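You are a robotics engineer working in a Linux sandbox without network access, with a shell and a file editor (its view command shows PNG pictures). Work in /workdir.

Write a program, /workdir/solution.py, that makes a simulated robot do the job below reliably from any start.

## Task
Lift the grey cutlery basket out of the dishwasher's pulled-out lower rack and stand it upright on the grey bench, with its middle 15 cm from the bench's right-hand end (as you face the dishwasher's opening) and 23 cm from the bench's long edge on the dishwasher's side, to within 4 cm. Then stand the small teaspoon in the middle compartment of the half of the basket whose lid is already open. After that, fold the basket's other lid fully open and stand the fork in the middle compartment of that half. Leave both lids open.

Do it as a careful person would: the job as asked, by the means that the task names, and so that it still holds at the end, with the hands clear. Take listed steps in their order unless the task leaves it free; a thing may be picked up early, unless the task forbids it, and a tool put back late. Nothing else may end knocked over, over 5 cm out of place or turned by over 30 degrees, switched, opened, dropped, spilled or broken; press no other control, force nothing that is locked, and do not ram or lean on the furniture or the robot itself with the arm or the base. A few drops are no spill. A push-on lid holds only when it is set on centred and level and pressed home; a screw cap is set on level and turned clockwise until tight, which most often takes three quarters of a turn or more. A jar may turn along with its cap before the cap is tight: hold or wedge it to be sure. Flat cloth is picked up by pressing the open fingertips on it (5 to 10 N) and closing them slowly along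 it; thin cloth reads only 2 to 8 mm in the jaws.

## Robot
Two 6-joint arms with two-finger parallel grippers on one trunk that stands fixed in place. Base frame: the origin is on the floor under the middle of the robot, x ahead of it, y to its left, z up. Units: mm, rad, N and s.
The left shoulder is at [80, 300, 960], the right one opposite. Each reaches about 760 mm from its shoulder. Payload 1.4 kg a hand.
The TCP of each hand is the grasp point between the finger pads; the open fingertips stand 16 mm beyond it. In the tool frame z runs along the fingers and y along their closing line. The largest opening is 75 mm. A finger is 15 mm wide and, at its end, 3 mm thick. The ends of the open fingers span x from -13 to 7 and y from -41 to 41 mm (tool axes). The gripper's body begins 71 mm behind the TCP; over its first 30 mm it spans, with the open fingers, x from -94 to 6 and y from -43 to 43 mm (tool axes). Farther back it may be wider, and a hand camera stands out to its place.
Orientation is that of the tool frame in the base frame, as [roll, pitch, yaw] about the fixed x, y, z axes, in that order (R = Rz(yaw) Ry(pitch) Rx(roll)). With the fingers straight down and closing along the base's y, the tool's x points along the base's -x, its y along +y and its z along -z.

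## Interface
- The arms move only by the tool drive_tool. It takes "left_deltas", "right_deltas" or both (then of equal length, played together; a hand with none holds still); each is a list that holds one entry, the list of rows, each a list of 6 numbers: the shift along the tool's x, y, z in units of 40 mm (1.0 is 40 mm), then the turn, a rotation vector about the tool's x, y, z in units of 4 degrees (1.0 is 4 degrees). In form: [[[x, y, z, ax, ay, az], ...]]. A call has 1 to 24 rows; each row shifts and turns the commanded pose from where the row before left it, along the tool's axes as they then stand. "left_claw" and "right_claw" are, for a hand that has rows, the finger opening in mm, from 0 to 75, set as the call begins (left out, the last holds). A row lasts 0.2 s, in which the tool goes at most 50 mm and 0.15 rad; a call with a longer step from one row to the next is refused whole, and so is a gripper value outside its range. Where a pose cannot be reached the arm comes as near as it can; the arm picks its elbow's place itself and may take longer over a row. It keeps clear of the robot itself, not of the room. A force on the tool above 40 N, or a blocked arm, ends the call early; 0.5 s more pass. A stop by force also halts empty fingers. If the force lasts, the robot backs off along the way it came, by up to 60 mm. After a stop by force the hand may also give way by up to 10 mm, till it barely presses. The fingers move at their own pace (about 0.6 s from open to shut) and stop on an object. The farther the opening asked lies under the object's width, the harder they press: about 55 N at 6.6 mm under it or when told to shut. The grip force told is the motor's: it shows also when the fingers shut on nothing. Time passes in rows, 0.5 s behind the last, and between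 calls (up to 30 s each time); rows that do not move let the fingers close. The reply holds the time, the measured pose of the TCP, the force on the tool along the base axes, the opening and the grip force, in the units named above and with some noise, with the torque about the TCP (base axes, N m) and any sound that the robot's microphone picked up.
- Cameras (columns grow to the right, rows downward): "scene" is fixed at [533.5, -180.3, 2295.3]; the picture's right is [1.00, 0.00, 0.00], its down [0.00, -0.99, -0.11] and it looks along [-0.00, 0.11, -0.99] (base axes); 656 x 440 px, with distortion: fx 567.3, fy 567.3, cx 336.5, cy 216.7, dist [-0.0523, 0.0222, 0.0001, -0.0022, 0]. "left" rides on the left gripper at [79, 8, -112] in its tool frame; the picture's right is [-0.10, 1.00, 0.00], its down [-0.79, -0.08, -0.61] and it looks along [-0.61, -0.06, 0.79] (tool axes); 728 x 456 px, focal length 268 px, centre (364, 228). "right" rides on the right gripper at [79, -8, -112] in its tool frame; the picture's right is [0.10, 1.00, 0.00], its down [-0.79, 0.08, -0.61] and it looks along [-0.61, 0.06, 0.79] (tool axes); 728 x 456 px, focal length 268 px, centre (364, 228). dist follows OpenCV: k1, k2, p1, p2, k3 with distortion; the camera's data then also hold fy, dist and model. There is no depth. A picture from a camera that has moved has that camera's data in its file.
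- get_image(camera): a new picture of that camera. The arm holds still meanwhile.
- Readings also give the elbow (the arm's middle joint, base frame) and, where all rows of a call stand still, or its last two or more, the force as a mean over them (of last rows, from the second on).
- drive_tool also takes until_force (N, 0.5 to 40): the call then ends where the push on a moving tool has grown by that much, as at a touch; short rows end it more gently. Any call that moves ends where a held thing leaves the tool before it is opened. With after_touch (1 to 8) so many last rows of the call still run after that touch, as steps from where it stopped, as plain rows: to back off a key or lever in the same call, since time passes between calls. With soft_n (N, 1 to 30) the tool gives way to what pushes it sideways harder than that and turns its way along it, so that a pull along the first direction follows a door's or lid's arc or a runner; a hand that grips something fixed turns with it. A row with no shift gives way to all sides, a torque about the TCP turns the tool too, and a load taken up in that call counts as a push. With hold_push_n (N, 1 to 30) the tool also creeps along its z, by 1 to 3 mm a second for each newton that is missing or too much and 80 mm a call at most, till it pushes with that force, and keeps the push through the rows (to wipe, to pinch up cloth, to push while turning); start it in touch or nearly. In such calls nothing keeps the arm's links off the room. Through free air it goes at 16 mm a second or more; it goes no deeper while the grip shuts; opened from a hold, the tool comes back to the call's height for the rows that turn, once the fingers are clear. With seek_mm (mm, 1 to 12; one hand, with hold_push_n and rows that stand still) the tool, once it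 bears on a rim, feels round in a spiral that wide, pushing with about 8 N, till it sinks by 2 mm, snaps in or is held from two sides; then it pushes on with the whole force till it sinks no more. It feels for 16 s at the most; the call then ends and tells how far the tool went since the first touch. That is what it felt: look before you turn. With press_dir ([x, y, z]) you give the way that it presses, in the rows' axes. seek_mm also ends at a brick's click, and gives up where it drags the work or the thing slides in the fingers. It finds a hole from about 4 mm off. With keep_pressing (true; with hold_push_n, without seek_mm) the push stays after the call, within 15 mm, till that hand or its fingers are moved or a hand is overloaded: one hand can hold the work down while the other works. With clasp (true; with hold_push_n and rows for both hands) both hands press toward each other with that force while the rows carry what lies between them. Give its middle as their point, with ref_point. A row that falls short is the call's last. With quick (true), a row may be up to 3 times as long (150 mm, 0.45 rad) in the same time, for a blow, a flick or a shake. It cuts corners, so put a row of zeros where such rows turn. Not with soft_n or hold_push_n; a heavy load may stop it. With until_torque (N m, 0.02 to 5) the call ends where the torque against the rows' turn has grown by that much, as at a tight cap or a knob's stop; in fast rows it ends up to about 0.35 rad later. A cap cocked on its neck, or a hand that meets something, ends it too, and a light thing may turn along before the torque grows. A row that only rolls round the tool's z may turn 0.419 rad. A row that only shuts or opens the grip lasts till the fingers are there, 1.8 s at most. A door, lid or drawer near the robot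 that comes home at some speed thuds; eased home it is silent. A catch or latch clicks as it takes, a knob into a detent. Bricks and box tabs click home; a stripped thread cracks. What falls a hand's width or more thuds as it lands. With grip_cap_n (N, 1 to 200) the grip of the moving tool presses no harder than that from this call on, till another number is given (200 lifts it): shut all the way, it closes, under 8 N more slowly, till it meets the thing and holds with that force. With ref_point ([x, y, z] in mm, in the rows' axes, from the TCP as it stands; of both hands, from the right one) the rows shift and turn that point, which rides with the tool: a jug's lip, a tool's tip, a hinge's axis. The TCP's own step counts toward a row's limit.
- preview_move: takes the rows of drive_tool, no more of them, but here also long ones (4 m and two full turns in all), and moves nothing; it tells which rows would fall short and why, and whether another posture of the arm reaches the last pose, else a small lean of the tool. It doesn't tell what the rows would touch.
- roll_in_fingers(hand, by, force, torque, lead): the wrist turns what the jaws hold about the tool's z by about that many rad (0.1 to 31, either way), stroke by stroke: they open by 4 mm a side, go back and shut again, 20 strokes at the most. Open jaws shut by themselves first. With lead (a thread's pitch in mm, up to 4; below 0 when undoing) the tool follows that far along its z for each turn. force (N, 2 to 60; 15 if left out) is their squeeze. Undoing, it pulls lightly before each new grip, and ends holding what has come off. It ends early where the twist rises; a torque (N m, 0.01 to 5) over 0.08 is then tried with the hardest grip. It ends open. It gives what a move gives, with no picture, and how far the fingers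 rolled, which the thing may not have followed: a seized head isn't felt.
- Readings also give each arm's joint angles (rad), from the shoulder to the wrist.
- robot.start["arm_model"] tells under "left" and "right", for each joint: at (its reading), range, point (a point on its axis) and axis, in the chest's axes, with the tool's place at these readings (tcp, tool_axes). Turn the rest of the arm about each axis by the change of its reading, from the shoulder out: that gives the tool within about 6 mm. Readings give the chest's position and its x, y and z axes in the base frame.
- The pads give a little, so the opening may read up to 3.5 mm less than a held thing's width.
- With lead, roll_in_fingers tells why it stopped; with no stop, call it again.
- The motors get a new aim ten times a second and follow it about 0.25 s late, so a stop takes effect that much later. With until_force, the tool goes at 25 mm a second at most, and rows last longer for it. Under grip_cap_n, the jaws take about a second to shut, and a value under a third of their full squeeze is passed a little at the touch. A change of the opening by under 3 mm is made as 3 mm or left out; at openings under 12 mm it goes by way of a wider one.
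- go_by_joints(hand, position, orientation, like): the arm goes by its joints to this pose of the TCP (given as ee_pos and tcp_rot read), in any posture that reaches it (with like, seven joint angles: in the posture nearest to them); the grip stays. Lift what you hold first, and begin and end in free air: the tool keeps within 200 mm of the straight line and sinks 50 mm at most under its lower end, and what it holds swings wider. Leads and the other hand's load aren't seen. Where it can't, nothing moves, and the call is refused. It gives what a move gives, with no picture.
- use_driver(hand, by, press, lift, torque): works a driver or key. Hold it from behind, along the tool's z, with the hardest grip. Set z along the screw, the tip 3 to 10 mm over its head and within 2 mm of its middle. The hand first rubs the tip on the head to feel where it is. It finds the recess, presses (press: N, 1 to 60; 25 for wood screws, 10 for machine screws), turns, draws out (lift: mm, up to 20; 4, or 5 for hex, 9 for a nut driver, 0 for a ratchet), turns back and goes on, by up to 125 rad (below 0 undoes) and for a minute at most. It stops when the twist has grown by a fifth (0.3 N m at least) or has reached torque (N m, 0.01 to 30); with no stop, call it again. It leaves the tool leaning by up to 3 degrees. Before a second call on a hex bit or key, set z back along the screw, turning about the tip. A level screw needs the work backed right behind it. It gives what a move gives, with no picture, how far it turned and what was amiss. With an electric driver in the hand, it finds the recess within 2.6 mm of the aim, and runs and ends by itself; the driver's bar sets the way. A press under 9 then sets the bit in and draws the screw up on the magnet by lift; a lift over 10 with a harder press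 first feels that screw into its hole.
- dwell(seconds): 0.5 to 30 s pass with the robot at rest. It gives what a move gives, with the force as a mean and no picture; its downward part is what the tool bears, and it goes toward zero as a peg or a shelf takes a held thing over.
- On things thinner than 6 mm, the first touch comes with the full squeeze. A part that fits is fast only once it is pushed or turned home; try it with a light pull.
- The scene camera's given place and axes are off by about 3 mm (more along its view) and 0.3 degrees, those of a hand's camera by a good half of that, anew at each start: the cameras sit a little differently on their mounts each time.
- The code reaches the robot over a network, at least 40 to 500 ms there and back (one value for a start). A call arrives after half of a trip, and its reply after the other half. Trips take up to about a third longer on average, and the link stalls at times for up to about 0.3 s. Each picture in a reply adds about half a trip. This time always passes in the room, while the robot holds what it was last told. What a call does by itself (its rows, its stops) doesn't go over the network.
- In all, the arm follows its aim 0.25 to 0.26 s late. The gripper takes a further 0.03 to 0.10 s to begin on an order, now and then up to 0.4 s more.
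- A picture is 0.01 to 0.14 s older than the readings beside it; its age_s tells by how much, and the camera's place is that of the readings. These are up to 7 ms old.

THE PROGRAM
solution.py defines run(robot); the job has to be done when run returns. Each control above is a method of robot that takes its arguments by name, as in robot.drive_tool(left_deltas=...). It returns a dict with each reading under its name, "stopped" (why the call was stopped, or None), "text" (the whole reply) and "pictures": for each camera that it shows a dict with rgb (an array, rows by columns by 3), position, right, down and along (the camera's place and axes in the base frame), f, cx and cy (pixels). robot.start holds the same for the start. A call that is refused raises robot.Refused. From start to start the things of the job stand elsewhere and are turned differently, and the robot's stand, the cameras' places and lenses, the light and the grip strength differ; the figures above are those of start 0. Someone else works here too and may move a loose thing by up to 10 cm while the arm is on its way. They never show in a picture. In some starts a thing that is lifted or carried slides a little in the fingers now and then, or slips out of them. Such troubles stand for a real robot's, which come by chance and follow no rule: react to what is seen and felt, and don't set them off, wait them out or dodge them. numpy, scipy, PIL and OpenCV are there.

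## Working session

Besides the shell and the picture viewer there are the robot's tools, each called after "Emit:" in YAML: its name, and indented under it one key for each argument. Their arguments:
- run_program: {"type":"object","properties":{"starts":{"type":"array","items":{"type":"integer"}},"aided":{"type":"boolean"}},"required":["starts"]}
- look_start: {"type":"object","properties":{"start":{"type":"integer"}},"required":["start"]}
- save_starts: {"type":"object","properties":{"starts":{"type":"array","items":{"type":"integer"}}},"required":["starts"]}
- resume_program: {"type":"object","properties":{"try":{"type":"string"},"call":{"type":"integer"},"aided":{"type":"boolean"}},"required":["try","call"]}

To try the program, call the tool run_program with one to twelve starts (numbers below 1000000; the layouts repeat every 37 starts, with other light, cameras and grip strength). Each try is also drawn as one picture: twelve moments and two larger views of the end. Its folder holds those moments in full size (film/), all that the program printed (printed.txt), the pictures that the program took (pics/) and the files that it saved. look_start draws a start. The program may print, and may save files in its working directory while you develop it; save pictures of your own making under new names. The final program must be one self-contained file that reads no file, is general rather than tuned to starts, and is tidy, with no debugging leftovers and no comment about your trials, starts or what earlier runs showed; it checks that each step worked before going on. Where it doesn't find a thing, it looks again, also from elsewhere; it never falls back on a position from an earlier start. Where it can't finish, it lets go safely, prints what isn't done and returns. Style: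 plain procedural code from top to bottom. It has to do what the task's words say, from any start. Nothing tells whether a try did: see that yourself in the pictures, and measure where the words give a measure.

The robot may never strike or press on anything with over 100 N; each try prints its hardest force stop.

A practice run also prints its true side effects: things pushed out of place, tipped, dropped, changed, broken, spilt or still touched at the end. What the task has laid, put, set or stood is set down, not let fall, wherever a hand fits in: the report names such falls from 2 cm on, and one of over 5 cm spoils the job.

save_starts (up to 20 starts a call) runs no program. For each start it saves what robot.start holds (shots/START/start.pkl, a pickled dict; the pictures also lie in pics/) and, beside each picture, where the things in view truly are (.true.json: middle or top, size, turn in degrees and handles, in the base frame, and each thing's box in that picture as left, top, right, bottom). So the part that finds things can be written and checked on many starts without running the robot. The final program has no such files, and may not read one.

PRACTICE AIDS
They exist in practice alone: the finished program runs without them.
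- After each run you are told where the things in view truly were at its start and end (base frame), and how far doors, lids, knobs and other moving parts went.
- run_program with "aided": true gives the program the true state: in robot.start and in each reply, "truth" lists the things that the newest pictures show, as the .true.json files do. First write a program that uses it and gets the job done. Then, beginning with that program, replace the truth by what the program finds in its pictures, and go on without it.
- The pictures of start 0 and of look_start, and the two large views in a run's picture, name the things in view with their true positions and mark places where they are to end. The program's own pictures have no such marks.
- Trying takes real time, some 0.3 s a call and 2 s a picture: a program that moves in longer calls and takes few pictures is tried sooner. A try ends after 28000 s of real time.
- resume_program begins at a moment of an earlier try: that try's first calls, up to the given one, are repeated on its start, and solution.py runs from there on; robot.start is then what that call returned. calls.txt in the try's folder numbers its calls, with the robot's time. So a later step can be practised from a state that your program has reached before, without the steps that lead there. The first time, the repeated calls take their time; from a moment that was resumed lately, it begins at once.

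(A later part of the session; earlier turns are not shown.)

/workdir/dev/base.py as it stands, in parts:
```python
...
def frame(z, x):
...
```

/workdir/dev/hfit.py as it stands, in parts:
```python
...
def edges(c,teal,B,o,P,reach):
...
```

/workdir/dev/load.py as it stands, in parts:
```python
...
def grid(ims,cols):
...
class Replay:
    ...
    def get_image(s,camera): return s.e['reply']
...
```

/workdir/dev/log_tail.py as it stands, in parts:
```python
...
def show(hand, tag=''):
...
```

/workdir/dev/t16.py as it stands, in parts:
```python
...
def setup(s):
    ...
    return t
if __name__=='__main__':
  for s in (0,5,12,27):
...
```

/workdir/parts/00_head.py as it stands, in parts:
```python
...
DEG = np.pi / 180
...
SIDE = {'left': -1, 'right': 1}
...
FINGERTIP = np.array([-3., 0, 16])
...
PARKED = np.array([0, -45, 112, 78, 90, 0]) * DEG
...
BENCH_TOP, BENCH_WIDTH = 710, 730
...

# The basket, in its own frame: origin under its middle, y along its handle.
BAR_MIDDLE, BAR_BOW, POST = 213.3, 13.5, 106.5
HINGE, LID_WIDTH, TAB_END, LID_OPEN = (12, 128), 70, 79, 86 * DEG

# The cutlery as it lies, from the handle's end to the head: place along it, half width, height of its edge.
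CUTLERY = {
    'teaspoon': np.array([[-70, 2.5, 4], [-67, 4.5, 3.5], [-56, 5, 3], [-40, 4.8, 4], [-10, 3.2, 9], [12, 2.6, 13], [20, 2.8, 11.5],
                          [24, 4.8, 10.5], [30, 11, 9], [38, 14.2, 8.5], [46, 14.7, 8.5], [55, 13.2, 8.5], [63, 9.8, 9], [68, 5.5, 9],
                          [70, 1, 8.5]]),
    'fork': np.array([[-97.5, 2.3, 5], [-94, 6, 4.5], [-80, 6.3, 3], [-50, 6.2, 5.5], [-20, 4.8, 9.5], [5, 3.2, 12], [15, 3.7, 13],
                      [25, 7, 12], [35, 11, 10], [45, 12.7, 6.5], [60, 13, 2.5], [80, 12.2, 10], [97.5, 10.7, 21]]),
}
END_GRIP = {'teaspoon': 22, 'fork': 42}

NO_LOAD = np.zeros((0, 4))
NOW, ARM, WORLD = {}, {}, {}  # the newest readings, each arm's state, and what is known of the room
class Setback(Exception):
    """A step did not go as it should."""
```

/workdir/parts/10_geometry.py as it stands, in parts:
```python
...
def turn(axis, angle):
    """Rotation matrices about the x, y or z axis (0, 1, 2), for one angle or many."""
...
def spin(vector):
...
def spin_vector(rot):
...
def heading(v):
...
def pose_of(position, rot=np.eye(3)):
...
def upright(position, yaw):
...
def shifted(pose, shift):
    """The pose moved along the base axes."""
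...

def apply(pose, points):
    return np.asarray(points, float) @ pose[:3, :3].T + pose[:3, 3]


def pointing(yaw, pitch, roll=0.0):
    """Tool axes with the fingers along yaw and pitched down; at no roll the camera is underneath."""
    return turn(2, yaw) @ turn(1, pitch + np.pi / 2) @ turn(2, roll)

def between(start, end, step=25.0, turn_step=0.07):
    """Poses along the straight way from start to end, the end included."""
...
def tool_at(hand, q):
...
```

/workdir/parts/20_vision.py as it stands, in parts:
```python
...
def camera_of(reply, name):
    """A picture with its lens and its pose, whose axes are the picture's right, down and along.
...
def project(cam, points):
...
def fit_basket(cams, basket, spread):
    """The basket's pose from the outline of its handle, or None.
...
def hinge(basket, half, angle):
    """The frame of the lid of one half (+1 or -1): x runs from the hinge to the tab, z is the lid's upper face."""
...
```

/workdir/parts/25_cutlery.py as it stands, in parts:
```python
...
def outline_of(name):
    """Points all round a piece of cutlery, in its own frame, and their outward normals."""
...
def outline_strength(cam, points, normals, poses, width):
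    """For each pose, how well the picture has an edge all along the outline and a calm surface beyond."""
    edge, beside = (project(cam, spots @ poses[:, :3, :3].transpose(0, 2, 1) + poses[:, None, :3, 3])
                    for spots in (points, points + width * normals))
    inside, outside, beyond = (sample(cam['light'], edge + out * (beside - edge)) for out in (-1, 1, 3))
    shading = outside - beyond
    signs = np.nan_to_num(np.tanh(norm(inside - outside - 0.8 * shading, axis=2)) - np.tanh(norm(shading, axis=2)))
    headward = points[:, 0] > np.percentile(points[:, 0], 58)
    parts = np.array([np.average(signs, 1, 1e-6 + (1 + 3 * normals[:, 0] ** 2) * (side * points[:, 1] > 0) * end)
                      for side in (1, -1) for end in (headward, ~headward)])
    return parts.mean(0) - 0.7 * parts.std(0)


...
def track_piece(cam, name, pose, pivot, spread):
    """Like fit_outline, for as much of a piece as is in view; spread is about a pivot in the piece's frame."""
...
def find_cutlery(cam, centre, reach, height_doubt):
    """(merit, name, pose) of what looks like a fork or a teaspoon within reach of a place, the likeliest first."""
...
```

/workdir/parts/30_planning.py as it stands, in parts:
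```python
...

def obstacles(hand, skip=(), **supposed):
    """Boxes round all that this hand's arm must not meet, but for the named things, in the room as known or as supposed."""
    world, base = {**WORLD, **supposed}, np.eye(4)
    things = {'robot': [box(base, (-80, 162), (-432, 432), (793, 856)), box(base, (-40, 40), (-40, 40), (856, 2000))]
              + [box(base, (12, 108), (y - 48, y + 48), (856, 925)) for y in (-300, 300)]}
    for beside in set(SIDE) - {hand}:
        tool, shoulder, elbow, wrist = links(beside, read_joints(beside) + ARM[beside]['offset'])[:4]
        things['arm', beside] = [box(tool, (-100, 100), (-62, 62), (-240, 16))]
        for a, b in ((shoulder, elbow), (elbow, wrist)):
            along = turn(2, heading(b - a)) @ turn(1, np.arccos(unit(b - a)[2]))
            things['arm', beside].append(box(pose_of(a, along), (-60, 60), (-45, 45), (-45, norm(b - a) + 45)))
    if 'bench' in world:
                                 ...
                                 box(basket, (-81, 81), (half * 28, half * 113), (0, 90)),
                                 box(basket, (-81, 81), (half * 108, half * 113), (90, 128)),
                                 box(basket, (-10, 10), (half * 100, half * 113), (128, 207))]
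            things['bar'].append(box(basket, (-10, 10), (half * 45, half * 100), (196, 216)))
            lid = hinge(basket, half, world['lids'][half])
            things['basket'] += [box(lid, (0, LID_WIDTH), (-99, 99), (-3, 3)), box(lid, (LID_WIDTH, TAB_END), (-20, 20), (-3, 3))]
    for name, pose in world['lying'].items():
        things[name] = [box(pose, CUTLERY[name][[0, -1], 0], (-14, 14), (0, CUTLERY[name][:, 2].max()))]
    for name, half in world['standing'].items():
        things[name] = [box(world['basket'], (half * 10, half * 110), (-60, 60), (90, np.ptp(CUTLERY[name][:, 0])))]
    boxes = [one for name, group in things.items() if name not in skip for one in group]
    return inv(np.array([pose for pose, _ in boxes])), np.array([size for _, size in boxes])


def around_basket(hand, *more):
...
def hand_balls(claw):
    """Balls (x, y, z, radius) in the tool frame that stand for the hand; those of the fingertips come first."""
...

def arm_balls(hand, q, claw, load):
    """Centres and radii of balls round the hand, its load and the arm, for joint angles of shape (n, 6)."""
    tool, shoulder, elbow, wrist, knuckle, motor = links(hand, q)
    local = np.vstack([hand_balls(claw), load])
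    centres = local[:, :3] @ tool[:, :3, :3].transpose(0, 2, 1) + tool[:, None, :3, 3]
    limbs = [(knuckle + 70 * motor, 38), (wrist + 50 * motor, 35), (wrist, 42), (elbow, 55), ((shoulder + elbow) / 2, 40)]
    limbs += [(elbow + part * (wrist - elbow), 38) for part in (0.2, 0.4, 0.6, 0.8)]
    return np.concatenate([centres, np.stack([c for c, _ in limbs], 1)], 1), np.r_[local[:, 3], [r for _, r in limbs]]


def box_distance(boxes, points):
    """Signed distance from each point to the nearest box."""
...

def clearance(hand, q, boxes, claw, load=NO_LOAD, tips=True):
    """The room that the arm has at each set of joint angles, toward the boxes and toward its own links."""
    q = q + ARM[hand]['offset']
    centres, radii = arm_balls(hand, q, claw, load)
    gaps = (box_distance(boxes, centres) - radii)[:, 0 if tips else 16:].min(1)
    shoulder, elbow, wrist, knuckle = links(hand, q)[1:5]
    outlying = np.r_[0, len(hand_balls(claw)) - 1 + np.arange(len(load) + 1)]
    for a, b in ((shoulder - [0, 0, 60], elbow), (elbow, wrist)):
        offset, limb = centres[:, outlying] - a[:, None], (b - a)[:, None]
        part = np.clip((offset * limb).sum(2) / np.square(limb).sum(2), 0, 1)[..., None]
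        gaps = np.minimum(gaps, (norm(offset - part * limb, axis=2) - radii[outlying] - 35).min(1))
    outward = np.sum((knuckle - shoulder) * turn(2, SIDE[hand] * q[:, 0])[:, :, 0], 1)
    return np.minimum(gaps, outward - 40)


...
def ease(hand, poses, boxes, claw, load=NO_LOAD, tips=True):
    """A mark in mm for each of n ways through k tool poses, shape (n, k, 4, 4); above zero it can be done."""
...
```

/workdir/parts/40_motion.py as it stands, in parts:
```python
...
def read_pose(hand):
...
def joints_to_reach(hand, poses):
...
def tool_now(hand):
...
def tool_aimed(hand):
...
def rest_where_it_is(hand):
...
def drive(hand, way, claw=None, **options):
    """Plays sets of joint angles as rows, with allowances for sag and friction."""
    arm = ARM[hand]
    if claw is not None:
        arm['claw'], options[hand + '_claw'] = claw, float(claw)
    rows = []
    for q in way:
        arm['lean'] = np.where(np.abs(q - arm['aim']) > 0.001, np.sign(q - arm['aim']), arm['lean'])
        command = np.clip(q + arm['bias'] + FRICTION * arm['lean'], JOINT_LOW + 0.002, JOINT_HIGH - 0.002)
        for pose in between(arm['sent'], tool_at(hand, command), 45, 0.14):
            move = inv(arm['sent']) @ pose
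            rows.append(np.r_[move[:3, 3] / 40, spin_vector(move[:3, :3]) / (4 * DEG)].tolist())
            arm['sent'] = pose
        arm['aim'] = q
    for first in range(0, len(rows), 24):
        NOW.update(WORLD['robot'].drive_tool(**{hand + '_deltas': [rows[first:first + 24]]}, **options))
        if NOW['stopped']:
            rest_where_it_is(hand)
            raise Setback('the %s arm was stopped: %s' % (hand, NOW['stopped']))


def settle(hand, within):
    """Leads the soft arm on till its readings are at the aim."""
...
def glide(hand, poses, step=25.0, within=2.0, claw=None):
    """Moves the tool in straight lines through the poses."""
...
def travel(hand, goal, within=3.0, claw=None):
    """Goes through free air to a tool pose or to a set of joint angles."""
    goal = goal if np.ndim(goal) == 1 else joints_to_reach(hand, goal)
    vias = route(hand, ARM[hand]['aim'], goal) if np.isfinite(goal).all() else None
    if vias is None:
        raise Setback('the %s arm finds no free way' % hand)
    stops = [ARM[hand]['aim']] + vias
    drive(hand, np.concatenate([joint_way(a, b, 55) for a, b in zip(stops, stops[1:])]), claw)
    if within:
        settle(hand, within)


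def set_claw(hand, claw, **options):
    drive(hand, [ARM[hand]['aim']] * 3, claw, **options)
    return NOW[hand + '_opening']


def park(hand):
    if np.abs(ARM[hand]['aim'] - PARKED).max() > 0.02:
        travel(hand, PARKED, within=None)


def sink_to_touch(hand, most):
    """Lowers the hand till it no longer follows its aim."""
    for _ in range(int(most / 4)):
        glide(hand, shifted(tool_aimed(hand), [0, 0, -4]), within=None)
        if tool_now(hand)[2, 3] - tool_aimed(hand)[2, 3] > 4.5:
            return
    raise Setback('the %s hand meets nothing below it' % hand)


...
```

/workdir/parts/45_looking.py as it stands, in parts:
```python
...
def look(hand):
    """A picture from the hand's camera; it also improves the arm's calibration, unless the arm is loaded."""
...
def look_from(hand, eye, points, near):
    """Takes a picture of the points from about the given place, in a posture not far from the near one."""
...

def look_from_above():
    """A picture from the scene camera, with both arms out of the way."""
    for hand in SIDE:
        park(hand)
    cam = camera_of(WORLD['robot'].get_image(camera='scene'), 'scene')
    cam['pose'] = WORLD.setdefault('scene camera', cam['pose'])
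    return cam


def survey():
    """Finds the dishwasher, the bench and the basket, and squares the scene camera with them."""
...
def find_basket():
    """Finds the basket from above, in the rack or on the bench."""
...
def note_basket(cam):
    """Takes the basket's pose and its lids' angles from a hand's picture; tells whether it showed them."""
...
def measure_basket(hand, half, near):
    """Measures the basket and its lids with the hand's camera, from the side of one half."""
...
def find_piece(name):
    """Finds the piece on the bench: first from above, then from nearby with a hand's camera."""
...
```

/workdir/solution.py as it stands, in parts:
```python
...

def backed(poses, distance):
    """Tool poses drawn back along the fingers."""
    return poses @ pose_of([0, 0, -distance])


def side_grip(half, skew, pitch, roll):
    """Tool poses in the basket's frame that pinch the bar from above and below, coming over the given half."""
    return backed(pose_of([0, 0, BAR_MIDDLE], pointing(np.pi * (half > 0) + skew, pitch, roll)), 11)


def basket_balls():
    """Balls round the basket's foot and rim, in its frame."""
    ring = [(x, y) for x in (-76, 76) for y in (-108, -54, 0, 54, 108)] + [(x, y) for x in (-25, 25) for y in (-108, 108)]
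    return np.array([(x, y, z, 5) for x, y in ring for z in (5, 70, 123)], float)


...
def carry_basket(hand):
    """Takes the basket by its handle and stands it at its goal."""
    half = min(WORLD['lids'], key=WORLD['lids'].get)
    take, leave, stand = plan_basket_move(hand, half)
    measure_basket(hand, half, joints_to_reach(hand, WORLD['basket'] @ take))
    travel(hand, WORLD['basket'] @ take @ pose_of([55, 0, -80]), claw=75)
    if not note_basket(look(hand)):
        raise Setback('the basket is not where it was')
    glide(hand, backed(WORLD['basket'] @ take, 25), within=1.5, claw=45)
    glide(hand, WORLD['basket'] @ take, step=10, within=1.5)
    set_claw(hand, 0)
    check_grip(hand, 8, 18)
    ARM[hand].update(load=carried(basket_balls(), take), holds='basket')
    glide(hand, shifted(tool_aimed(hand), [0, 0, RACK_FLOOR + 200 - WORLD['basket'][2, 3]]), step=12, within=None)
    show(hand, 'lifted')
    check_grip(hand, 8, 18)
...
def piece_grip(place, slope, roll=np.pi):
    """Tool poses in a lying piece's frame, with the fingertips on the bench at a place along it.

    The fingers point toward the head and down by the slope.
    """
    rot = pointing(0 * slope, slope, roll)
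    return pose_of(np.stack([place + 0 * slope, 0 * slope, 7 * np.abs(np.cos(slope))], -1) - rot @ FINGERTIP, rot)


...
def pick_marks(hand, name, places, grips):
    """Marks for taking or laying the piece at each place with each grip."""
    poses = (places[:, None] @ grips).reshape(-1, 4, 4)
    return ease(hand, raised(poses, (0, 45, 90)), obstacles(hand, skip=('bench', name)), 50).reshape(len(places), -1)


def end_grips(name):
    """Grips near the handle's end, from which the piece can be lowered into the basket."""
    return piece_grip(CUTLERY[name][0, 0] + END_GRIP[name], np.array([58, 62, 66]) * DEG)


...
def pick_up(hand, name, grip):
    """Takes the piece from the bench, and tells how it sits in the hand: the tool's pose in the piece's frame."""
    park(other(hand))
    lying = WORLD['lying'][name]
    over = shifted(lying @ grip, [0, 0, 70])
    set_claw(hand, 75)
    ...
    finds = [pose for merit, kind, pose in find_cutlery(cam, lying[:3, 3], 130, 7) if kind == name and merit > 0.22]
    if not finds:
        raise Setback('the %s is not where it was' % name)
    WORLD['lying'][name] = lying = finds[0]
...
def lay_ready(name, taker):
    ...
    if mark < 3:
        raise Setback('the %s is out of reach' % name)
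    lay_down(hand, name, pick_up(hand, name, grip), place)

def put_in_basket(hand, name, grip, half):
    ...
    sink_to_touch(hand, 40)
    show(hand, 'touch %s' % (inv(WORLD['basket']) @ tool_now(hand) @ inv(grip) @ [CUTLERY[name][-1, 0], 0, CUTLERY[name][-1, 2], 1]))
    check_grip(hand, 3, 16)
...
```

View /workdir/view/a.png

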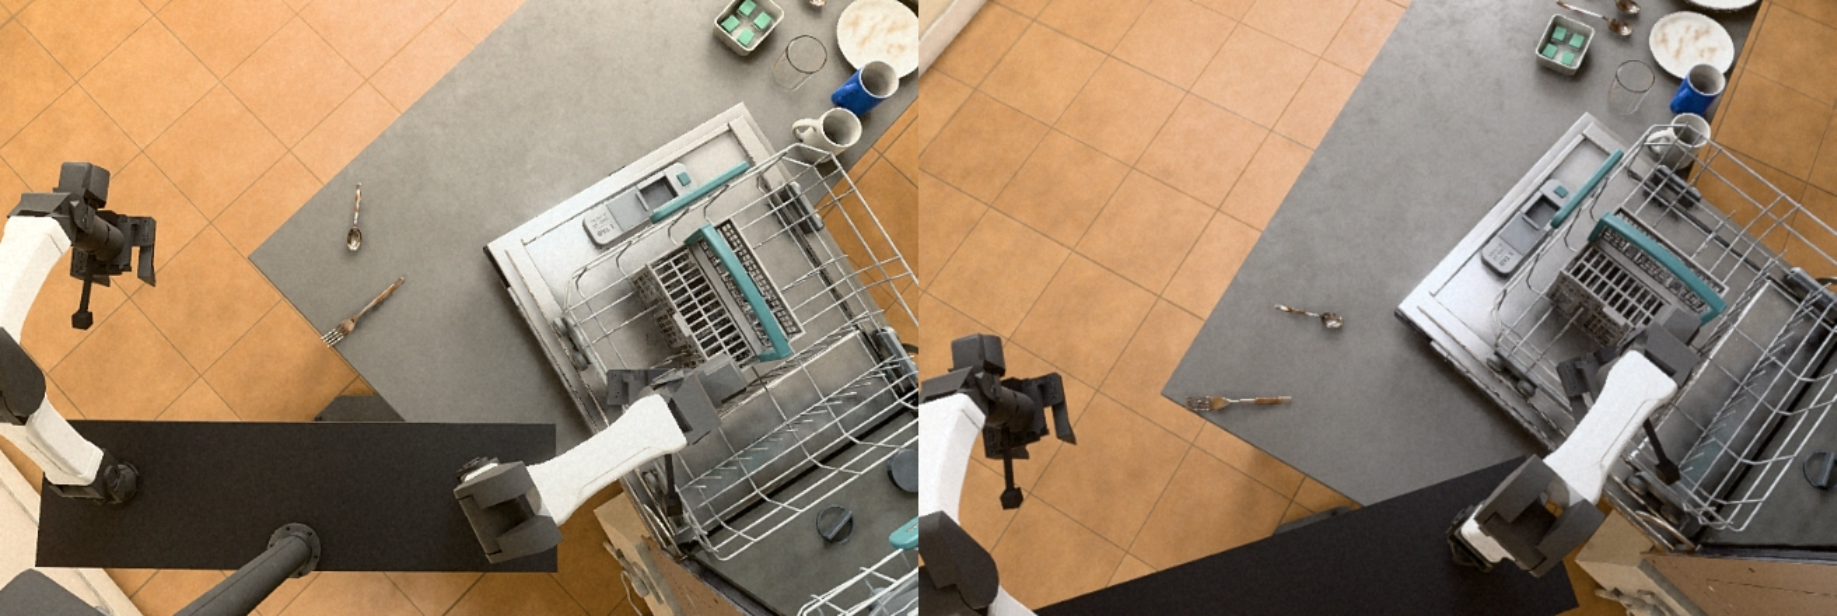

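```bash
cd /workdir; cp -r parts dev/parts_013; python3 - <<'P'
s=open('parts/30_planning.py').read()
s=s.replace('''def obstacles(hand, skip=(), **supposed):
    """Boxes round all that this hand's arm must not meet, but for the named things, in the room as known or as supposed."""
    world, base = {**WORLD, **supposed}, np.eye(4)
''','''def obstacles(hand, skip=(), **supposed):
    """Boxes round all that this hand's arm must not meet, but for the named things, in the room as known or as supposed."""
    world, base = {**WORLD, **supposed}, np.eye(4)
''')
open('parts/30_planning.py','w').write(s)

s=open('parts/40_motion.py').read()
s=s.replace('''        if NOW['stopped']:
            rest_where_it_is(hand)
            raise Setback('the %s arm was stopped: %s' % (hand, NOW['stopped']))
''','''        if NOW['stopped']:
            rest_where_it_is(hand)
            arm['trail'] += list(way[:norm(way - arm['aim'], axis=1).argmin()])
            raise Setback('the %s arm was stopped: %s' % (hand, NOW['stopped']))
    arm['trail'] += list(way)
''')
s=s.replace('''    stops = [ARM[hand]['aim']] + vias
''','''    stops = [ARM[hand]['aim']] + vias
    if not ARM[hand]['holds']:
        ARM[hand]['trail'] = stops[:1]
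''')
a=s.index('def sink_to_touch')
s=s[:a]+'''def lag(hand):
    """How far the tool stays above its aim."""
    return tool_now(hand)[2, 3] - tool_aimed(hand)[2, 3]


def sink_to_touch(hand, most):
    """Lowers the hand till it no longer follows its aim."""
    for _ in range(int(most / 4)):
        glide(hand, shifted(tool_aimed(hand), [0, 0, -4]), within=None)
        if lag(hand) > 4.5:
            return
    raise Setback('the %s hand meets nothing below it' % hand)


def check_grip(hand, name):
    least, most = (8, 18) if name == 'basket' else (3, 16)
    if not least < NOW[hand + '_opening'] < most:
        raise Setback('the %s hand does not hold the %s: it is %.1f mm open' % (hand, name, NOW[hand + '_opening']))


def note_hold(hand, name, grip):
    """Notes what the hand holds, and how: grip is the tool's pose in the thing's frame."""
    ARM[hand].update(holds=name, grip=grip, load=carried(name, grip))


def take_hold(hand, name, grip):
    set_claw(hand, 0)
    check_grip(hand, name)
    note_hold(hand, name, grip)
    ARM[hand].update(approach=ARM[hand]['trail'], trail=[ARM[hand]['aim']])


def let_go(hand, claw):
    ARM[hand].update(holds=None, load=NO_LOAD, trail=[])
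    set_claw(hand, claw)


def held_pose(hand):
    return tool_now(hand) @ inv(ARM[hand]['grip'])


def retrace(hand, keep):
    """Takes the arm back along its trail, of which so many places are kept."""
    trail = ARM[hand]['trail']
    drive(hand, trail[max(keep, 1) - 1:][::-1])
    ARM[hand]['trail'] = trail[:keep]


def come_free(hand):
    """Puts back what the hand still holds, and draws the hand back till it has room."""
    arm = ARM[hand]
    if arm['holds'] and set_claw(hand, 0) > 2.5:
        heights = tool_at(hand, np.array(arm['trail']))[:, 2, 3]
        retrace(hand, np.argmax(heights >= min(heights[0] + 35, heights.max())) + 1)
        sink_to_touch(hand, 90)
        let_go(hand, 45)
        arm['trail'] = arm['approach']
    arm.update(holds=None, load=NO_LOAD)
    if arm['trail']:
        trail = np.array(arm['trail'])
        if clearance(hand, arm['aim'][None], obstacles(hand), arm['claw'])[0] < 10 and arm['claw'] < 25:
            set_claw(hand, 30)
        away = norm(tool_at(hand, trail)[:, :3, 3] - read_pose(hand)[:3, 3], axis=1) > 30
        roomy = np.flatnonzero(away & (clearance(hand, trail, obstacles(hand), arm['claw']) > 15))
        retrace(hand, roomy[-1] + 1 if len(roomy) else 1)
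    arm['trail'] = []


def other(hand):
    return 'left' if hand == 'right' else 'right'
'''
s=s.replace('''def park(hand):
    if np.abs(ARM[hand]['aim'] - PARKED).max() > 0.02:
        travel(hand, PARKED, within=None)
''','''def park(hand):
    if np.abs(ARM[hand]['aim'] - PARKED).max() > 0.02:
        travel(hand, PARKED, within=None)
        ARM[hand]['trail'] = []
''')
open('parts/40_motion.py','w').write(s)

s=open('parts/10_geometry.py').read()
s=s.replace('''def apply(pose, points):''','''def backed(poses, distance):
    """Tool poses drawn back along the fingers."""
    return poses @ pose_of([0, 0, -distance])


def raised(poses, heights):
    """Ways straight up from each of the poses."""
    return np.stack([shifted(poses, [0, 0, height]) for height in heights], -3)


def combinations(*values):
    return [grid.ravel() for grid in np.meshgrid(*values, indexing='ij')]


def apply(pose, points):''')
s=s.replace('''    return np.asarray(points, float) @ pose[:3, :3].T + pose[:3, 3]
''','''    return np.asarray(points, float) @ pose[:3, :3].T + pose[:3, 3]


def apply_each(poses, points):
    return points @ poses[:, :3, :3].transpose(0, 2, 1) + poses[:, None, :3, 3]
''')
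open('parts/10_geometry.py','w').write(s)

s=open('parts/25_cutlery.py').read()
s=s.replace('''    edge, beside = (project(cam, spots @ poses[:, :3, :3].transpose(0, 2, 1) + poses[:, None, :3, 3])
                    for spots in (points, points + width * normals))
''','''    edge, beside = (project(cam, apply_each(poses, spots)) for spots in (points, points + width * normals))
''')
open('parts/25_cutlery.py','w').write(s)

s=open('parts/30_planning.py').read()
s=s.replace('''    centres = local[:, :3] @ tool[:, :3, :3].transpose(0, 2, 1) + tool[:, None, :3, 3]
''','''    centres = apply_each(tool, local[:, :3])
''')
s=s.replace('''def arm_balls(hand, q, claw, load):''','''def balls_of(name):
    """Balls round the basket's foot and rim or along a piece's edge, in its own frame."""
    if name in CUTLERY:
        return np.array([(*point, 1.5) for point in outline_of(name)[0][::3]])
    ring = [(x, y) for x in (-76, 76) for y in (-108, -54, 0, 54, 108)] + [(x, y) for x in (-25, 25) for y in (-108, 108)]
    return np.array([(x, y, z, 5) for x, y in ring for z in (5, 70, 123)], float)


def carried(name, grip):
    """A thing's balls as seen from the tool that grips it so."""
    balls = balls_of(name)
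    return np.c_[apply(inv(grip), balls[:, :3]), balls[:, 3]]


def arm_balls(hand, q, claw, load):''')
s=s.replace('''def clearance(hand''','''def room_to_stand(name, poses):
    """The room round a thing in each of these poses on the bench, toward other things and toward the bench's edges."""
    balls = balls_of(name)
    points = apply_each(poses, balls[:, :3])
    gaps = box_distance(obstacles(None, skip=('bench', name, 'bar' if name == 'basket' else name)), points) - balls[:, 3]
    along, across = np.moveaxis(apply(inv(WORLD['bench']), points)[..., :2], -1, 0)
    return np.min([gaps, along, across, BENCH_WIDTH - across], 0).min(1)


def clearance(hand''')
open('parts/30_planning.py','w').write(s)
P
cat > parts/50_basket.py <<'P'
# ---------------------------------------------------------------- the basket

def basket_goal():
    return apply(WORLD['bench'], [150, 230, 0])


def basket_at_goal():
    return WORLD['basket'][2, 3] < BENCH_TOP + 40 and norm((WORLD['basket'][:3, 3] - basket_goal())[:2]) < 36


def bar_grips():
    """Tool poses in the basket's frame that pinch the bar from above and below, coming over the shut lid."""
    skew, roll = combinations(np.arange(-60, 61, 5) * DEG, [np.pi / 2, -np.pi / 2])
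    grips = backed(pose_of([0, 0, BAR_MIDDLE], pointing(np.pi + skew, 0, roll)), 11)
    balls = hand_balls(45)[16:]
    gaps = box_distance(obstacles(None, skip=('bar',)), apply_each(WORLD['basket'] @ grips, balls[:, :3])) - balls[:, 3]
    return grips[gaps.min(1) > 3]


def hold_marks(stands, grips):
    """Marks for taking or leaving the basket, by stand, hand and grip."""
    poses = (stands[:, None] @ grips).reshape(-1, 4, 4)
    ways = np.stack([backed(poses, 45), poses, shifted(poses, [0, 0, 170])], 1)
    marks = np.stack([ease(hand, ways, around_basket(hand), 45).reshape(len(stands), -1) for hand in SIDE], 1)
    return np.minimum(marks, 30) - 6 * np.abs(grips[:, 1, 2])


def stands_at_goal():
    """For each way the basket may face, its roomiest pose at the goal, and that room."""
    yaws = heading(WORLD['washer'][:, 0]) + np.arange(0, 360, 10) * DEG
    yaw, dx, dy = combinations(yaws, np.arange(-30, 31, 4), np.arange(-30, 31, 4))
    stands = upright(basket_goal() + np.c_[dx, dy, 0 * dx], yaw)
    room = np.minimum(room_to_stand('basket', stands), 1.2 * (40 - np.hypot(dx, dy))).reshape(len(yaws), -1)
    return stands.reshape(len(yaws), -1, 4, 4)[range(len(yaws)), room.argmax(1)], room.max(1)


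def prospects(stand):
    """A mark for how well the rest of the job can be done with the basket standing so."""
    real = dict(WORLD)
    WORLD.update(basket=stand, standing={})
    marks = [plan_lid(1)[0]]
    marks += [max(pick_marks(hand, name, pose[None], middle_grips()).max() for hand in SIDE) for name, pose in WORLD['lying'].items()]
    WORLD['lids'] = {1: LID_OPEN, -1: LID_OPEN}
    marks += [2.5 * standing_options(name)[0][0] for name in CUTLERY]
    WORLD.update(real)
    return min(marks)


def level_way(hand, start, stand, grip, count=400):
    """Tool poses that carry the basket level from the start to above the stand on the roomiest of many bows, or None."""
    end = shifted(stand @ grip, [0, 0, max(200, start[2, 3] - BENCH_TOP - BAR_MIDDLE - 35)])
    random, straight = np.random.default_rng(0), between(start, end, 30, 0.1)
    swell = np.sin(np.linspace(0, np.pi, len(straight) + 1)[1:])[:, None]
    bows = random.normal(size=(count, 1, 4)) * [70, 70, 30, 0.4] * np.linspace(0, 1.5, count)[:, None, None] * swell
    ways = pose_of(straight[:, :3, 3] + bows[..., :3], turn(2, bows[..., 3]) @ straight[:, :3, :3])
    marks = ease(hand, ways[:, ::-2], around_basket(hand), 14, carried('basket', grip))
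    return ways[np.argmax(np.minimum(marks, 35) - np.linspace(0, 8, count))] if marks.max() > 4 else None


def plan_carry():
    """The hand, grip and stand for the next carry: to the goal, or to a place from which the basket can be brought there."""
    grips = bar_grips()
    stands, room = stands_at_goal()
    here, there = hold_marks(WORLD['basket'][None], grips), hold_marks(stands, grips)
    direct = np.minimum(here, there).max((1, 2))
    worth = np.minimum(room, np.where(direct > 3, direct, there.max((1, 2)) / 2))
    judged = []
    while worth.argmax() not in judged and worth.max() > 0:
        judged.append(worth.argmax())
        worth[judged[-1]] = min(worth.max(), max(prospects(stands[judged[-1]]), 0.1))
    best = worth.argmax()
    print('stand', stands[best][:3, 3], heading(stands[best][:, 0]) / DEG, 'worth', worth[best], room[best], direct[best], len(judged))  #D
    stands, marks = stands[[best]], np.minimum(here, there[[best]])
    if direct[best] <= 3:
        x, y, yaw = combinations(np.arange(100, 520, 40), np.arange(130, 620, 40), np.arange(0, 360, 20) * DEG)
        stands = WORLD['bench'] @ upright(np.c_[x, y, 0 * x], yaw)
        stands = stands[room_to_stand('basket', stands) > 20]
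        midway = hold_marks(stands, grips)
        marks = np.minimum(np.minimum(here, midway), np.minimum(midway, there[best] + 10).max((1, 2), keepdims=True))
    for stand, hand, grip in zip(*np.unravel_index(np.argsort(-marks, axis=None)[:12], marks.shape)):
        plan = list(SIDE)[hand], grips[grip], stands[stand]
        lifted = shifted(WORLD['basket'] @ plan[1], [0, 0, LIFT])
        if worth[best] > 0 and marks[stand, hand, grip] > 0 and level_way(plan[0], lifted, plan[2], plan[1]) is not None:
            print('carry', plan[0], plan[1][:3, 2] * 57, plan[1][2, 1], plan[2][:3, 3], heading(plan[2][:, 0]) / DEG, marks[stand, hand, grip])  #D
            return plan
    raise Setback('there is no way to bring the basket to its place')


def take_basket(hand, grip):
    """Grips the basket by its handle and lifts it."""
    measure_basket(hand, 1, joints_to_reach(hand, WORLD['basket'] @ grip))
    if WORLD['lids'][1] > LID_OPEN / 2:
        raise Setback('a lid stands in the way of the handle')
    viewpoint = WORLD['basket'] @ grip @ pose_of([55, 0, -80])
    if ease(hand, viewpoint[None, None], obstacles(hand), 75)[0] > 15:
        travel(hand, viewpoint, claw=75)
        if not note_basket(look(hand)):
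            raise Setback('the basket is not where it was')
    travel(hand, backed(WORLD['basket'] @ grip, 45), claw=45)
    glide(hand, backed(WORLD['basket'] @ grip, 25), within=1.5)
    glide(hand, WORLD['basket'] @ grip, step=10, within=1.5)
    take_hold(hand, 'basket', grip)
    glide(hand, shifted(tool_aimed(hand), [0, 0, LIFT]), step=12, within=None)
    show(hand, 'lifted')  #D
    check_grip(hand, 'basket')


def sight_held_basket(hand):
    """Sees from above where the basket hangs, and notes that as the hand's grip on it."""
    check_grip(hand, 'basket')
    held = held_pose(hand)
    seen = fit_basket([scene_picture()], held, [15, 15, 2, 0.01, 0.01, 0.1])
    if seen is not None:
        miss = (seen - held)[:3] @ [0, 0, BAR_MIDDLE, 1] * [1, 1, 0]
        print('held miss', miss, (heading(seen[:, 0]) - heading(held[:, 0])) / DEG)  #D
        twist = turn(2, heading(seen[:, 0]) - heading(held[:, 0]))
        note_hold(hand, 'basket', inv(pose_of(held[:3, 3] + miss, twist @ held[:3, :3])) @ tool_now(hand))


def set_basket_down(hand, stand):
    """Carries the basket to the stand, lowers it there and draws the hand back."""
    way = level_way(hand, tool_aimed(hand), stand, ARM[hand]['grip'])
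    if way is None:
        raise Setback('there is no room to carry the basket')
    glide(hand, way, step=20, within=None)
    for height in (205, 190, 130, 75, 30):
        held = held_pose(hand)
        twist = turn(2, heading(stand[:, 0]) - heading(held[:, 0]))
        aimed, sag = tool_aimed(hand), lag(hand)
        glide(hand, pose_of(aimed[:3, 3] + stand[:3, 3] + [0, 0, height] - held[:3, 3], twist @ aimed[:3, :3]), step=15, within=None)
        show(hand, 'foot miss %s' % (held_pose(hand) - stand)[:3, 3])  #D
        if lag(hand) > max(sag, 0) + 12:
            raise Setback('the basket meets something on its way down')
        if height in (205, 130):
            sight_held_basket(hand)
    sink_to_touch(hand, 100)
    show(hand, 'touch')  #D
    if held_pose(hand)[2, 3] > BENCH_TOP + 35:
        raise Setback('the basket rests on something other than the bench')
    let_go(hand, 45)
    WORLD['basket'] = stand
    glide(hand, backed(tool_aimed(hand), 45), step=12, within=None)


def move_basket():
    """Sees to it that the basket stands at its goal."""
    for _ in range(4):
        find_basket()
        if basket_at_goal():
            return
        hand, grip, stand = plan_carry()
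        take_basket(hand, grip)
        set_basket_down(hand, stand)
    raise Setback('the basket does not stand at its place')
P
cat > parts/55_lids.py <<'P'
# ---------------------------------------------------------------- the lids

def plan_lid(half, count=3000):
    """The mark, hand and tool poses of the best way for shut fingers to come under the lid's tab and sweep it open."""
    random, basket, start = np.random.default_rng(0), WORLD['basket'], WORLD['lids'][half]
    skew, pitch, roll = random.uniform([-1.2, 0, -np.pi], [1.2, 0.6, np.pi], (count, 3)).T
    rot = basket[:3, :3] @ pointing(np.pi * (half > 0) + skew, pitch, roll)
    tips = [apply(hinge(basket, half, start), [[TAB_END + 22, 0, -26], [TAB_END - 5, 0, -24], [TAB_END - 5, 0, 8]])]
    tips += [apply(hinge(basket, half, angle), [[LID_WIDTH + 1, 0, 3]]) for angle in np.linspace(min(start + 0.3, LID_OPEN), LID_OPEN, 6)]
    tips += [apply(hinge(basket, half, LID_OPEN), [[TAB_END, 0, -45]])]
    ways = pose_of(np.vstack(tips) - (rot @ FINGERTIP)[:, None], rot[:, None])
    options = []
    for hand in SIDE:
        marks = ease(hand, ways[:, [0, 1, 5, -2, -1]], around_basket(hand), 0)
        able = np.flatnonzero(marks > 0)
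        if len(able):
            close = obstacles(hand, lids={1: LID_OPEN, -1: LID_OPEN})
            marks[able] = np.minimum(marks[able], 4 * ease(hand, ways[able][:, [1, 3, 5, -2]], close, 0, tips=False))
        choice = np.argmax(np.minimum(marks, 30) - 30 * pitch - 8 * np.maximum(np.cos(roll), 0) - 15 * np.abs(skew) - 100 * (marks < 5))
        options.append((marks[choice] - 15 * abs(skew[choice]), hand, ways[choice]))
    return max(options, key=lambda option: option[0])


def open_lid(half):
    """Sees to it that the lid of the half stands fully open."""
    for _ in range(3):
        mark, hand, way = plan_lid(half)
        park(other(hand))
        measure_basket(hand, half, joints_to_reach(hand, way[-1]))
        print('lids', np.array(list(WORLD['lids'].values())) / DEG)  #D
        if WORLD['lids'][half] > LID_OPEN - 7 * DEG:
            return
        mark, sweeper, way = plan_lid(half)
        print('lid plan', mark, sweeper, (inv(WORLD['basket']) @ way[0])[:3, 2] * 57)  #D
        if mark < -10:
            raise Setback('the lid is out of reach')
        if sweeper == hand:
            set_claw(hand, 0)
            travel(hand, way[0], within=1.5)
            glide(hand, way[1], step=8, within=1.5)
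            glide(hand, way[2:-1], step=6, within=None)
            show(hand, 'swept')  #D
            WORLD['lids'][half] = LID_OPEN
            glide(hand, way[-1], step=12, within=None)
    raise Setback('the lid is not fully open')
P
cat > parts/60_cutlery.py <<'P'
# ---------------------------------------------------------------- the cutlery

def piece_grip(place, slope, roll=np.pi):
    """Tool poses in a lying piece's frame, with the fingertips on the bench at a place along it.

    The fingers point toward the head and down by the slope.
    """
    rot = pointing(0 * slope, slope, roll)
    return pose_of(np.stack([place + 0 * slope, 0 * slope, 7 * np.abs(np.cos(slope))], -1) - rot @ FINGERTIP, rot)


def end_grips(name):
    """Grips near the handle's end, from which the piece can be lowered into the basket."""
    return piece_grip(CUTLERY[name][0, 0] + END_GRIP[name], np.array([46, 54, 62, 68]) * DEG)


def middle_grips():
    slope, roll = combinations(np.arange(50, 131, 10) * DEG, [0, np.pi])
    return piece_grip(-28, slope, roll)


def head_of(name):
    return CUTLERY[name][-1] * [1, 0, 1]


def pick_marks(hand, name, places, grips):
    """Marks for taking or laying the piece at each place with each grip."""
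    poses = (places[:, None] @ grips).reshape(-1, 4, 4)
    return ease(hand, raised(poses, (0, 45, 90)), obstacles(hand, skip=('bench', name)), 50).reshape(len(places), -1)


def plan_standing(hand, name, grip, count=6000):
    """The mark and the tool's pose in the basket's frame at which the piece, so gripped, stands best in its compartment."""
    random = np.random.default_rng(0)
    lean = random.normal(size=(count, 3)) * [0.15, 0.15, 0]
    rot = spin(lean) @ turn(2, random.uniform(-np.pi, np.pi, count)) @ turn(1, np.pi / 2)
    foot = np.c_[HALF[name] * random.uniform(20, 60, count), random.uniform(-10, 10, count), random.uniform(7, 17, count)]
    poses = WORLD['basket'] @ pose_of(foot - rot @ head_of(name), rot) @ grip
    boxes, load = obstacles(hand, skip=('bench',)), carried(name, grip)
    marks = ease(hand, poses[:, None], boxes, 20, load)
    best = np.argsort(-marks)[:count // 40]
    marks = np.minimum(marks[best], ease(hand, raised(poses[best], range(25, 176, 25)), boxes, 10, load))
    choice = np.argmax(marks - 0.2 * foot[best, 2])
    return marks[choice], inv(WORLD['basket']) @ poses[best[choice]]


def standing_options(name):
    """(mark, hand, grip) for the ways to stand the piece in the basket that are about as good as the best, which is first."""
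    options = [(plan_standing(hand, name, grip, 2500)[0], hand, grip) for hand in SIDE for grip in end_grips(name)]
    options.sort(key=lambda option: -option[0])
    return [option for option in options if option[0] > options[0][0] - 2.5]


def sight_held_piece(hand):
    """Looks how the piece sits in the hand, and notes that if it shows clearly; gives the picture."""
    name, grip = ARM[hand]['holds'], ARM[hand]['grip']
    check_grip(hand, name)
    cam = look(hand)
    tool = cam['pose'] @ inv(ARM[hand]['mount'])
    pose, strength = track_piece(cam, name, tool @ inv(grip), apply(grip, FINGERTIP), [7, 1.5, 1, 0.03, 0.04, 0.03])
    change = inv(tool @ inv(grip)) @ pose  #D
    print('in hand', round(float(strength), 2), change[:3, 3], spin_vector(change[:3, :3]) / DEG, 'tip', apply(change, head_of(name)) - head_of(name))  #D
    if strength > 0.4:
        note_hold(hand, name, inv(pose) @ tool)
    return cam


def pick_up(hand, name, grip):
    """Takes the piece from the bench."""
    park(other(hand))
    lying = WORLD['lying'][name]
    over = shifted(lying @ grip, [0, 0, 70])
    set_claw(hand, 75)
    cam = look_from(hand, (over @ ARM[hand]['mount'])[:3, 3], apply(lying, CUTLERY[name][[0, -1]] * [1.1, 0, 1]), joints_to_reach(hand, over))
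    finds = [pose for merit, kind, pose in find_cutlery(cam, lying[:3, 3], 130, 7) if kind == name and merit > 0.22]
    if not finds:
        del WORLD['lying'][name]
        raise Setback('the %s is not where it was' % name)
    WORLD['lying'][name] = lying = finds[0]
    print(name, 'seen', lying[:3, 3], heading(lying[:, 0]) / DEG)  #D
    if pick_marks(hand, name, lying[None], grip[None]).max() < 0:
        raise Setback('the %s cannot be taken that way' % name)
    travel(hand, shifted(lying @ grip, [0, 0, 45]), claw=50)
    glide(hand, shifted(lying @ grip, [0, 0, 24]), step=12, within=1.5)
    lying, strength = track_piece(look(hand), name, WORLD['lying'].pop(name), np.zeros(3), [4, 3, 1.5, 1e-3, 1e-3, 0.03])
    print(name, 'tracked', lying[:3, 3], heading(lying[:, 0]) / DEG, strength)  #D
    if strength < 0.17:
        raise Setback('the %s is not where it was' % name)
    glide(hand, shifted(lying @ grip, [0, 0, 14]), step=12, within=1.5)
    sink_to_touch(hand, 44)
    show(hand, 'touch')  #D
    take_hold(hand, name, grip)
    print('sits', (inv(lying) @ tool_now(hand))[:3, 3], grip[:3, 3], NOW[hand + '_opening'])  #D
    glide(hand, shifted(tool_aimed(hand), [0, 0, 80]), step=12)
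    sight_held_piece(hand)


def lay_down(hand, place):
    name, pose = ARM[hand]['holds'], place @ ARM[hand]['grip']
    travel(hand, shifted(pose, [0, 0, 60]))
    glide(hand, shifted(pose, [0, 0, 22]), step=12)
    check_grip(hand, name)
    sink_to_touch(hand, 56)
    let_go(hand, 40)
    WORLD['lying'][name] = place
    glide(hand, shifted(tool_aimed(hand), [0, 0, 70]), step=15, within=None)


def plan_relay(name, options):
    """The mark, hand, grip and place for laying the piece anew so that one of the options can take it."""
    x, y, yaw = combinations(np.arange(60, 520, 40), np.arange(60, 700, 40), np.arange(0, 360, 20) * DEG)
    places = WORLD['bench'] @ upright(np.c_[x, y, 0 * x], yaw)
    lying, grips, places = WORLD['lying'][name], middle_grips(), places[room_to_stand(name, places) > 42]
    ready = np.max([pick_marks(hand, name, places, grip[None])[:, 0] for _, hand, grip in options], 0)
    places, ready = places[ready >= min(ready.max(), 25)], ready[ready >= min(ready.max(), 25)]
    plans = []
    for hand in SIDE:
        taking = pick_marks(hand, name, lying[None], grips)
        laying = np.minimum(pick_marks(hand, name, places, grips), ready[:, None])
        marks = np.minimum(taking, laying)
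        worth = np.minimum(marks, 30) + 0.3 * np.minimum(laying, 50) - 10 * np.abs(grips[:, 0, 2])
        place, grip = np.unravel_index(np.argmax(worth - 0.02 * norm(places[:, None, :3, 3] - lying[:3, 3], axis=2)), worth.shape)
        plans.append((marks[place, grip], hand, grips[grip], places[place]))
    return max(plans, key=lambda plan: plan[0])


def put_in_basket(hand):
    """Lowers the held piece, head first, to the floor of its compartment and leaves it there."""
    name = ARM[hand]['holds']
    within_basket = plan_standing(hand, name, ARM[hand]['grip'])[1]
    travel(hand, shifted(WORLD['basket'] @ within_basket, [0, 0, 175]))
    if not note_basket(sight_held_piece(hand)):
        raise Setback('the basket is not where it was')
    mark, within_basket = plan_standing(hand, name, ARM[hand]['grip'], 12000)
    print('standing', mark, within_basket[:3, 3])  #D
    if mark < 2:
        raise Setback('the %s does not fit in as it is held' % name)
    travel(hand, shifted(WORLD['basket'] @ within_basket, [0, 0, 175]))
    for height in (140, 95, 50, 15):
        glide(hand, shifted(WORLD['basket'] @ within_basket, [0, 0, height]), step=10, within=1.5 if height > 90 else None)
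        show(hand, 'foot %s' % apply(inv(WORLD['basket']) @ held_pose(hand), head_of(name)))  #D
        check_grip(hand, name)
        if lag(hand) > 12:
            raise Setback('the %s meets something on its way in' % name)
        if height == 95 and not note_basket(look(hand)):
            raise Setback('the basket is not where it was')
    sink_to_touch(hand, 56)
    foot = apply(inv(WORLD['basket']) @ held_pose(hand), head_of(name))
    show(hand, 'touch %s' % foot)  #D
    look(hand)  #D
    if (np.abs(foot - [41 * HALF[name], 0, 3]) > [38, 28, 25]).any():
        raise Setback('the %s is not on the floor of its compartment' % name)
    let_go(hand, 28)
    WORLD['standing'][name] = HALF[name]
    glide(hand, backed(tool_aimed(hand), 70), step=10, within=None)
    look(hand)  #D
    glide(hand, shifted(tool_aimed(hand), [0, 0, 90]), step=20, within=None)


def stand_piece(name):
    """Sees to it that the piece stands in the middle compartment of its half."""
    for _ in range(4):
        if name in WORLD['standing']:
            return
        if name not in WORLD['lying']:
            find_piece(name)
        for hand in SIDE:
            park(hand)
        options = standing_options(name)
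        marks = [min(pick_marks(hand, name, WORLD['lying'][name][None], grip[None]).max(), 30) for _, hand, grip in options]
        print(name, 'options', [(round(float(m), 1), h[0], round(float(np.arcsin(-g[2, 2]) / DEG))) for m, h, g in options], np.array(marks))  #D
        if max(marks) > 12:
            _, hand, grip = options[np.argmax(marks)]
            pick_up(hand, name, grip)
            put_in_basket(hand)
        else:
            mark, hand, grip, place = plan_relay(name, options)
            print('relay', name, mark, hand, place[:3, 3], heading(place[:, 0]) / DEG, grip[:3, 2])  #D
            if mark < 0:
                del WORLD['lying'][name]
                raise Setback('the %s is out of reach' % name)
            pick_up(hand, name, grip)
            lay_down(hand, place)
    raise Setback('the %s is not in the basket' % name)
P
cat > parts/90_run.py <<'P'
# ---------------------------------------------------------------- the job

def get_bearings():
    """Surveys the room, calibrates both arms, and notes where the cutlery lies."""
    survey()
    for hand in SIDE:
        look(hand)
    for merit, name, pose in find_cutlery(look_from_above(), np.array([330, 0]), 520, 0.1)[::-1]:
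        if merit > 0.26:
            WORLD['lying'][name] = pose


def check_the_end():
    """Makes sure that the lids are still open, the basket in its place, and no piece back on the bench."""
    for half in (1, -1):
        open_lid(half)
    find_basket()
    if not basket_at_goal():
        raise Setback('the basket has left its place')


def recover():
    for hand in SIDE:
        for _ in range(3):
            try:
                come_free(hand)
                break
            except (Setback, WORLD['robot'].Refused) as trouble:
                print('While coming free:', trouble)


def attempt(step, *args):
    """Runs a step, and after a setback again; tells whether it was done."""
    for _ in range(6):
        try:
            step(*args)
            return True
        except (Setback, WORLD['robot'].Refused) as trouble:
            print('Setback:', trouble)
            recover()
    return False


def run(robot):
    NOW.update(robot.start)
    WORLD.update(robot=robot, lying={}, standing={}, lids={1: 0, -1: LID_OPEN})
    for hand in SIDE:
        mount = inv(read_pose(hand)) @ camera_of(robot.start, hand)['pose']
        ARM[hand] = {'offset': np.zeros(6), 'sightings': [], 'mount': mount, 'claw': 75, 'holds': None, 'load': NO_LOAD, 'trail': []}
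        rest_where_it_is(hand)
    steps = [('find the dishwasher, the basket and the bench', get_bearings),
             ('stand the basket on the bench', move_basket),
             ('see that the first lid is open', open_lid, -1),
             ('stand the teaspoon in the basket', stand_piece, 'teaspoon'),
             ('see that the basket is still in its place', move_basket),
             ('open the second lid', open_lid, 1),
             ('stand the fork in the basket', stand_piece, 'fork'),
             ('check the result', check_the_end)]
    while steps and attempt(*steps[0][1:]):
        steps.pop(0)
    for hand in SIDE:
        attempt(park, hand)
    print('Not done: ' + '; '.join(step[0] for step in steps) if steps else 'Done.')
P
python3 - <<'P'
s=open('/workdir/parts/00_head.py').read()
s=s.replace("END_GRIP = {'teaspoon': 22, 'fork': 42}\n","END_GRIP = {'teaspoon': 22, 'fork': 42}\nHALF = {'teaspoon': -1, 'fork': 1}\n")
s=s.replace("# The basket, in its own frame: origin under its middle, y along its handle.","# The basket, in its own frame: origin under its middle, y along its handle, x toward the half that is shut at first.")
s=s.replace("HINGE, LID_WIDTH, TAB_END, LID_OPEN = (12, 128), 70, 79, 86 * DEG\n","HINGE, LID_WIDTH, TAB_END, LID_OPEN = (12, 128), 70, 79, 86 * DEG\nLIFT = 200\n")
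open('/workdir/parts/00_head.py','w').write(s)
s=open('/workdir/parts/45_looking.py').read()
s=s.replace('''def look_from_above():
    """A picture from the scene camera, with both arms out of the way."""
    for hand in SIDE:
        park(hand)
    cam = camera_of(WORLD['robot'].get_image(camera='scene'), 'scene')
    cam['pose'] = WORLD.setdefault('scene camera', cam['pose'])
    return cam
''','''def scene_picture():
    cam = camera_of(WORLD['robot'].get_image(camera='scene'), 'scene')
    cam['pose'] = WORLD.setdefault('scene camera', cam['pose'])
    return cam


def look_from_above():
    """A picture from the scene camera, with both arms out of the way."""
    for hand in SIDE:
        park(hand)
    return scene_picture()
''')
open('/workdir/parts/45_looking.py','w').write(s)
s=open('/workdir/dev/t16.py').read()
s=s[:s.index("if __name__")].replace("load=NO_LOAD,","load=NO_LOAD,holds=None,trail=[],")
s+='''def true_cutlery(t):
    for n in CUTLERY:
        if n in t:
            c=np.array(t[n]['centre']);h=np.array(t[n]['handles'][0]);WORLD['lying'][n]=upright([c[0],c[1],710],heading(c-h))
'''
open('/workdir/dev/t16.py','w').write(s)
P
cat > dev/t35.py <<'P'
from t16 import *
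for s in map(int,sys.argv[1:]):
    t=setup(s);true_cutlery(t);t0=time.time();print('== start',s)
    try: hand,grip,stand=plan_carry()
    except Setback as e: print(e);continue
    WORLD['basket']=stand
    if not basket_at_goal():
        hand,grip,stand=plan_carry();WORLD['basket']=stand
    print(' time %.1f'%(time.time()-t0),'lid %.1f %s'%plan_lid(1)[:2])
    for n in CUTLERY:
        if n=='fork': WORLD['lids'][1]=LID_OPEN;WORLD['standing']={'teaspoon':-1};WORLD['lying'].pop('teaspoon',None)
        if n not in WORLD['lying']: print('  no',n);continue
        o=standing_options(n);marks=[pick_marks(h,n,WORLD['lying'][n][None],g[None]).max() for _,h,g in o];t0=time.time()
        print('  ',n,[(round(float(m), 1), h[0], round(float(np.arcsin(-g[2, 2]) / DEG))) for m, h, g in o],np.array(marks),end=' ')
        m,h,g,p=plan_relay(n,o);print('relay %.0f'%m,h,p[:2,3],round(heading(p[:,0])/DEG),'%.1fs'%(time.time()-t0))
P
timeout 550 python3 dev/t35.py 0 5 12 27 22
```

```text
== start 0
stand [332.6 -29.  710. ] 75.10000000000001 worth 8.402903186053717 22.60809326171875 -205.23598775598296 1
there is no way to bring the basket to its place
== start 5
stand [330.7 -68.6 710. ] 75.00000000000001 worth 14.503884071337227 25.217681884765625 -205.23598775598296 1
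there is no way to bring the basket to its place
== start 12
stand [366.7 -86.8 710. ] 85.10000000000001 worth 15.0 20.63578979762069 -205.23598775598296 1
there is no way to bring the basket to its place
== start 27
stand [389.3 -31.8 710. ] 145.0 worth 15.40990065189215 24.600189208984375 15.40990065189215 1
carry right [-51.7 -24.1   0. ] -1.0 [389.3 -31.8 710. ] 145.0 15.40990065189215
 time 2.8 lid 29.9 left
   teaspoon [(7.7, 'r', 54), (6.7, 'r', 62), (6.5, 'r', 46), (5.5, 'r', 68)] [-205.2 -205.2 -205.2 -205.2] relay -49 left [376.7 300.2] 20 0.1s
   fork [(13.3, 'l', 46), (13.3, 'l', 54), (13.3, 'l', 62), (13.3, 'l', 68), (13.3, 'r', 46), (13.3, 'r', 54), (13.3, 'r', 62), (13.3, 'r', 68)] [-43.6 -50.2 -59.5 -67.5  -0.6 -20.   -2.4  -1.3] relay 52 left [336.8 220.1] -120 0.4s
== start 22
stand [ 264.4 -283.4  710. ] 170.2 worth -0.5333711615696819 4.161407470703125 -171.43759867027262 0
there is no way to bring the basket to its place
```

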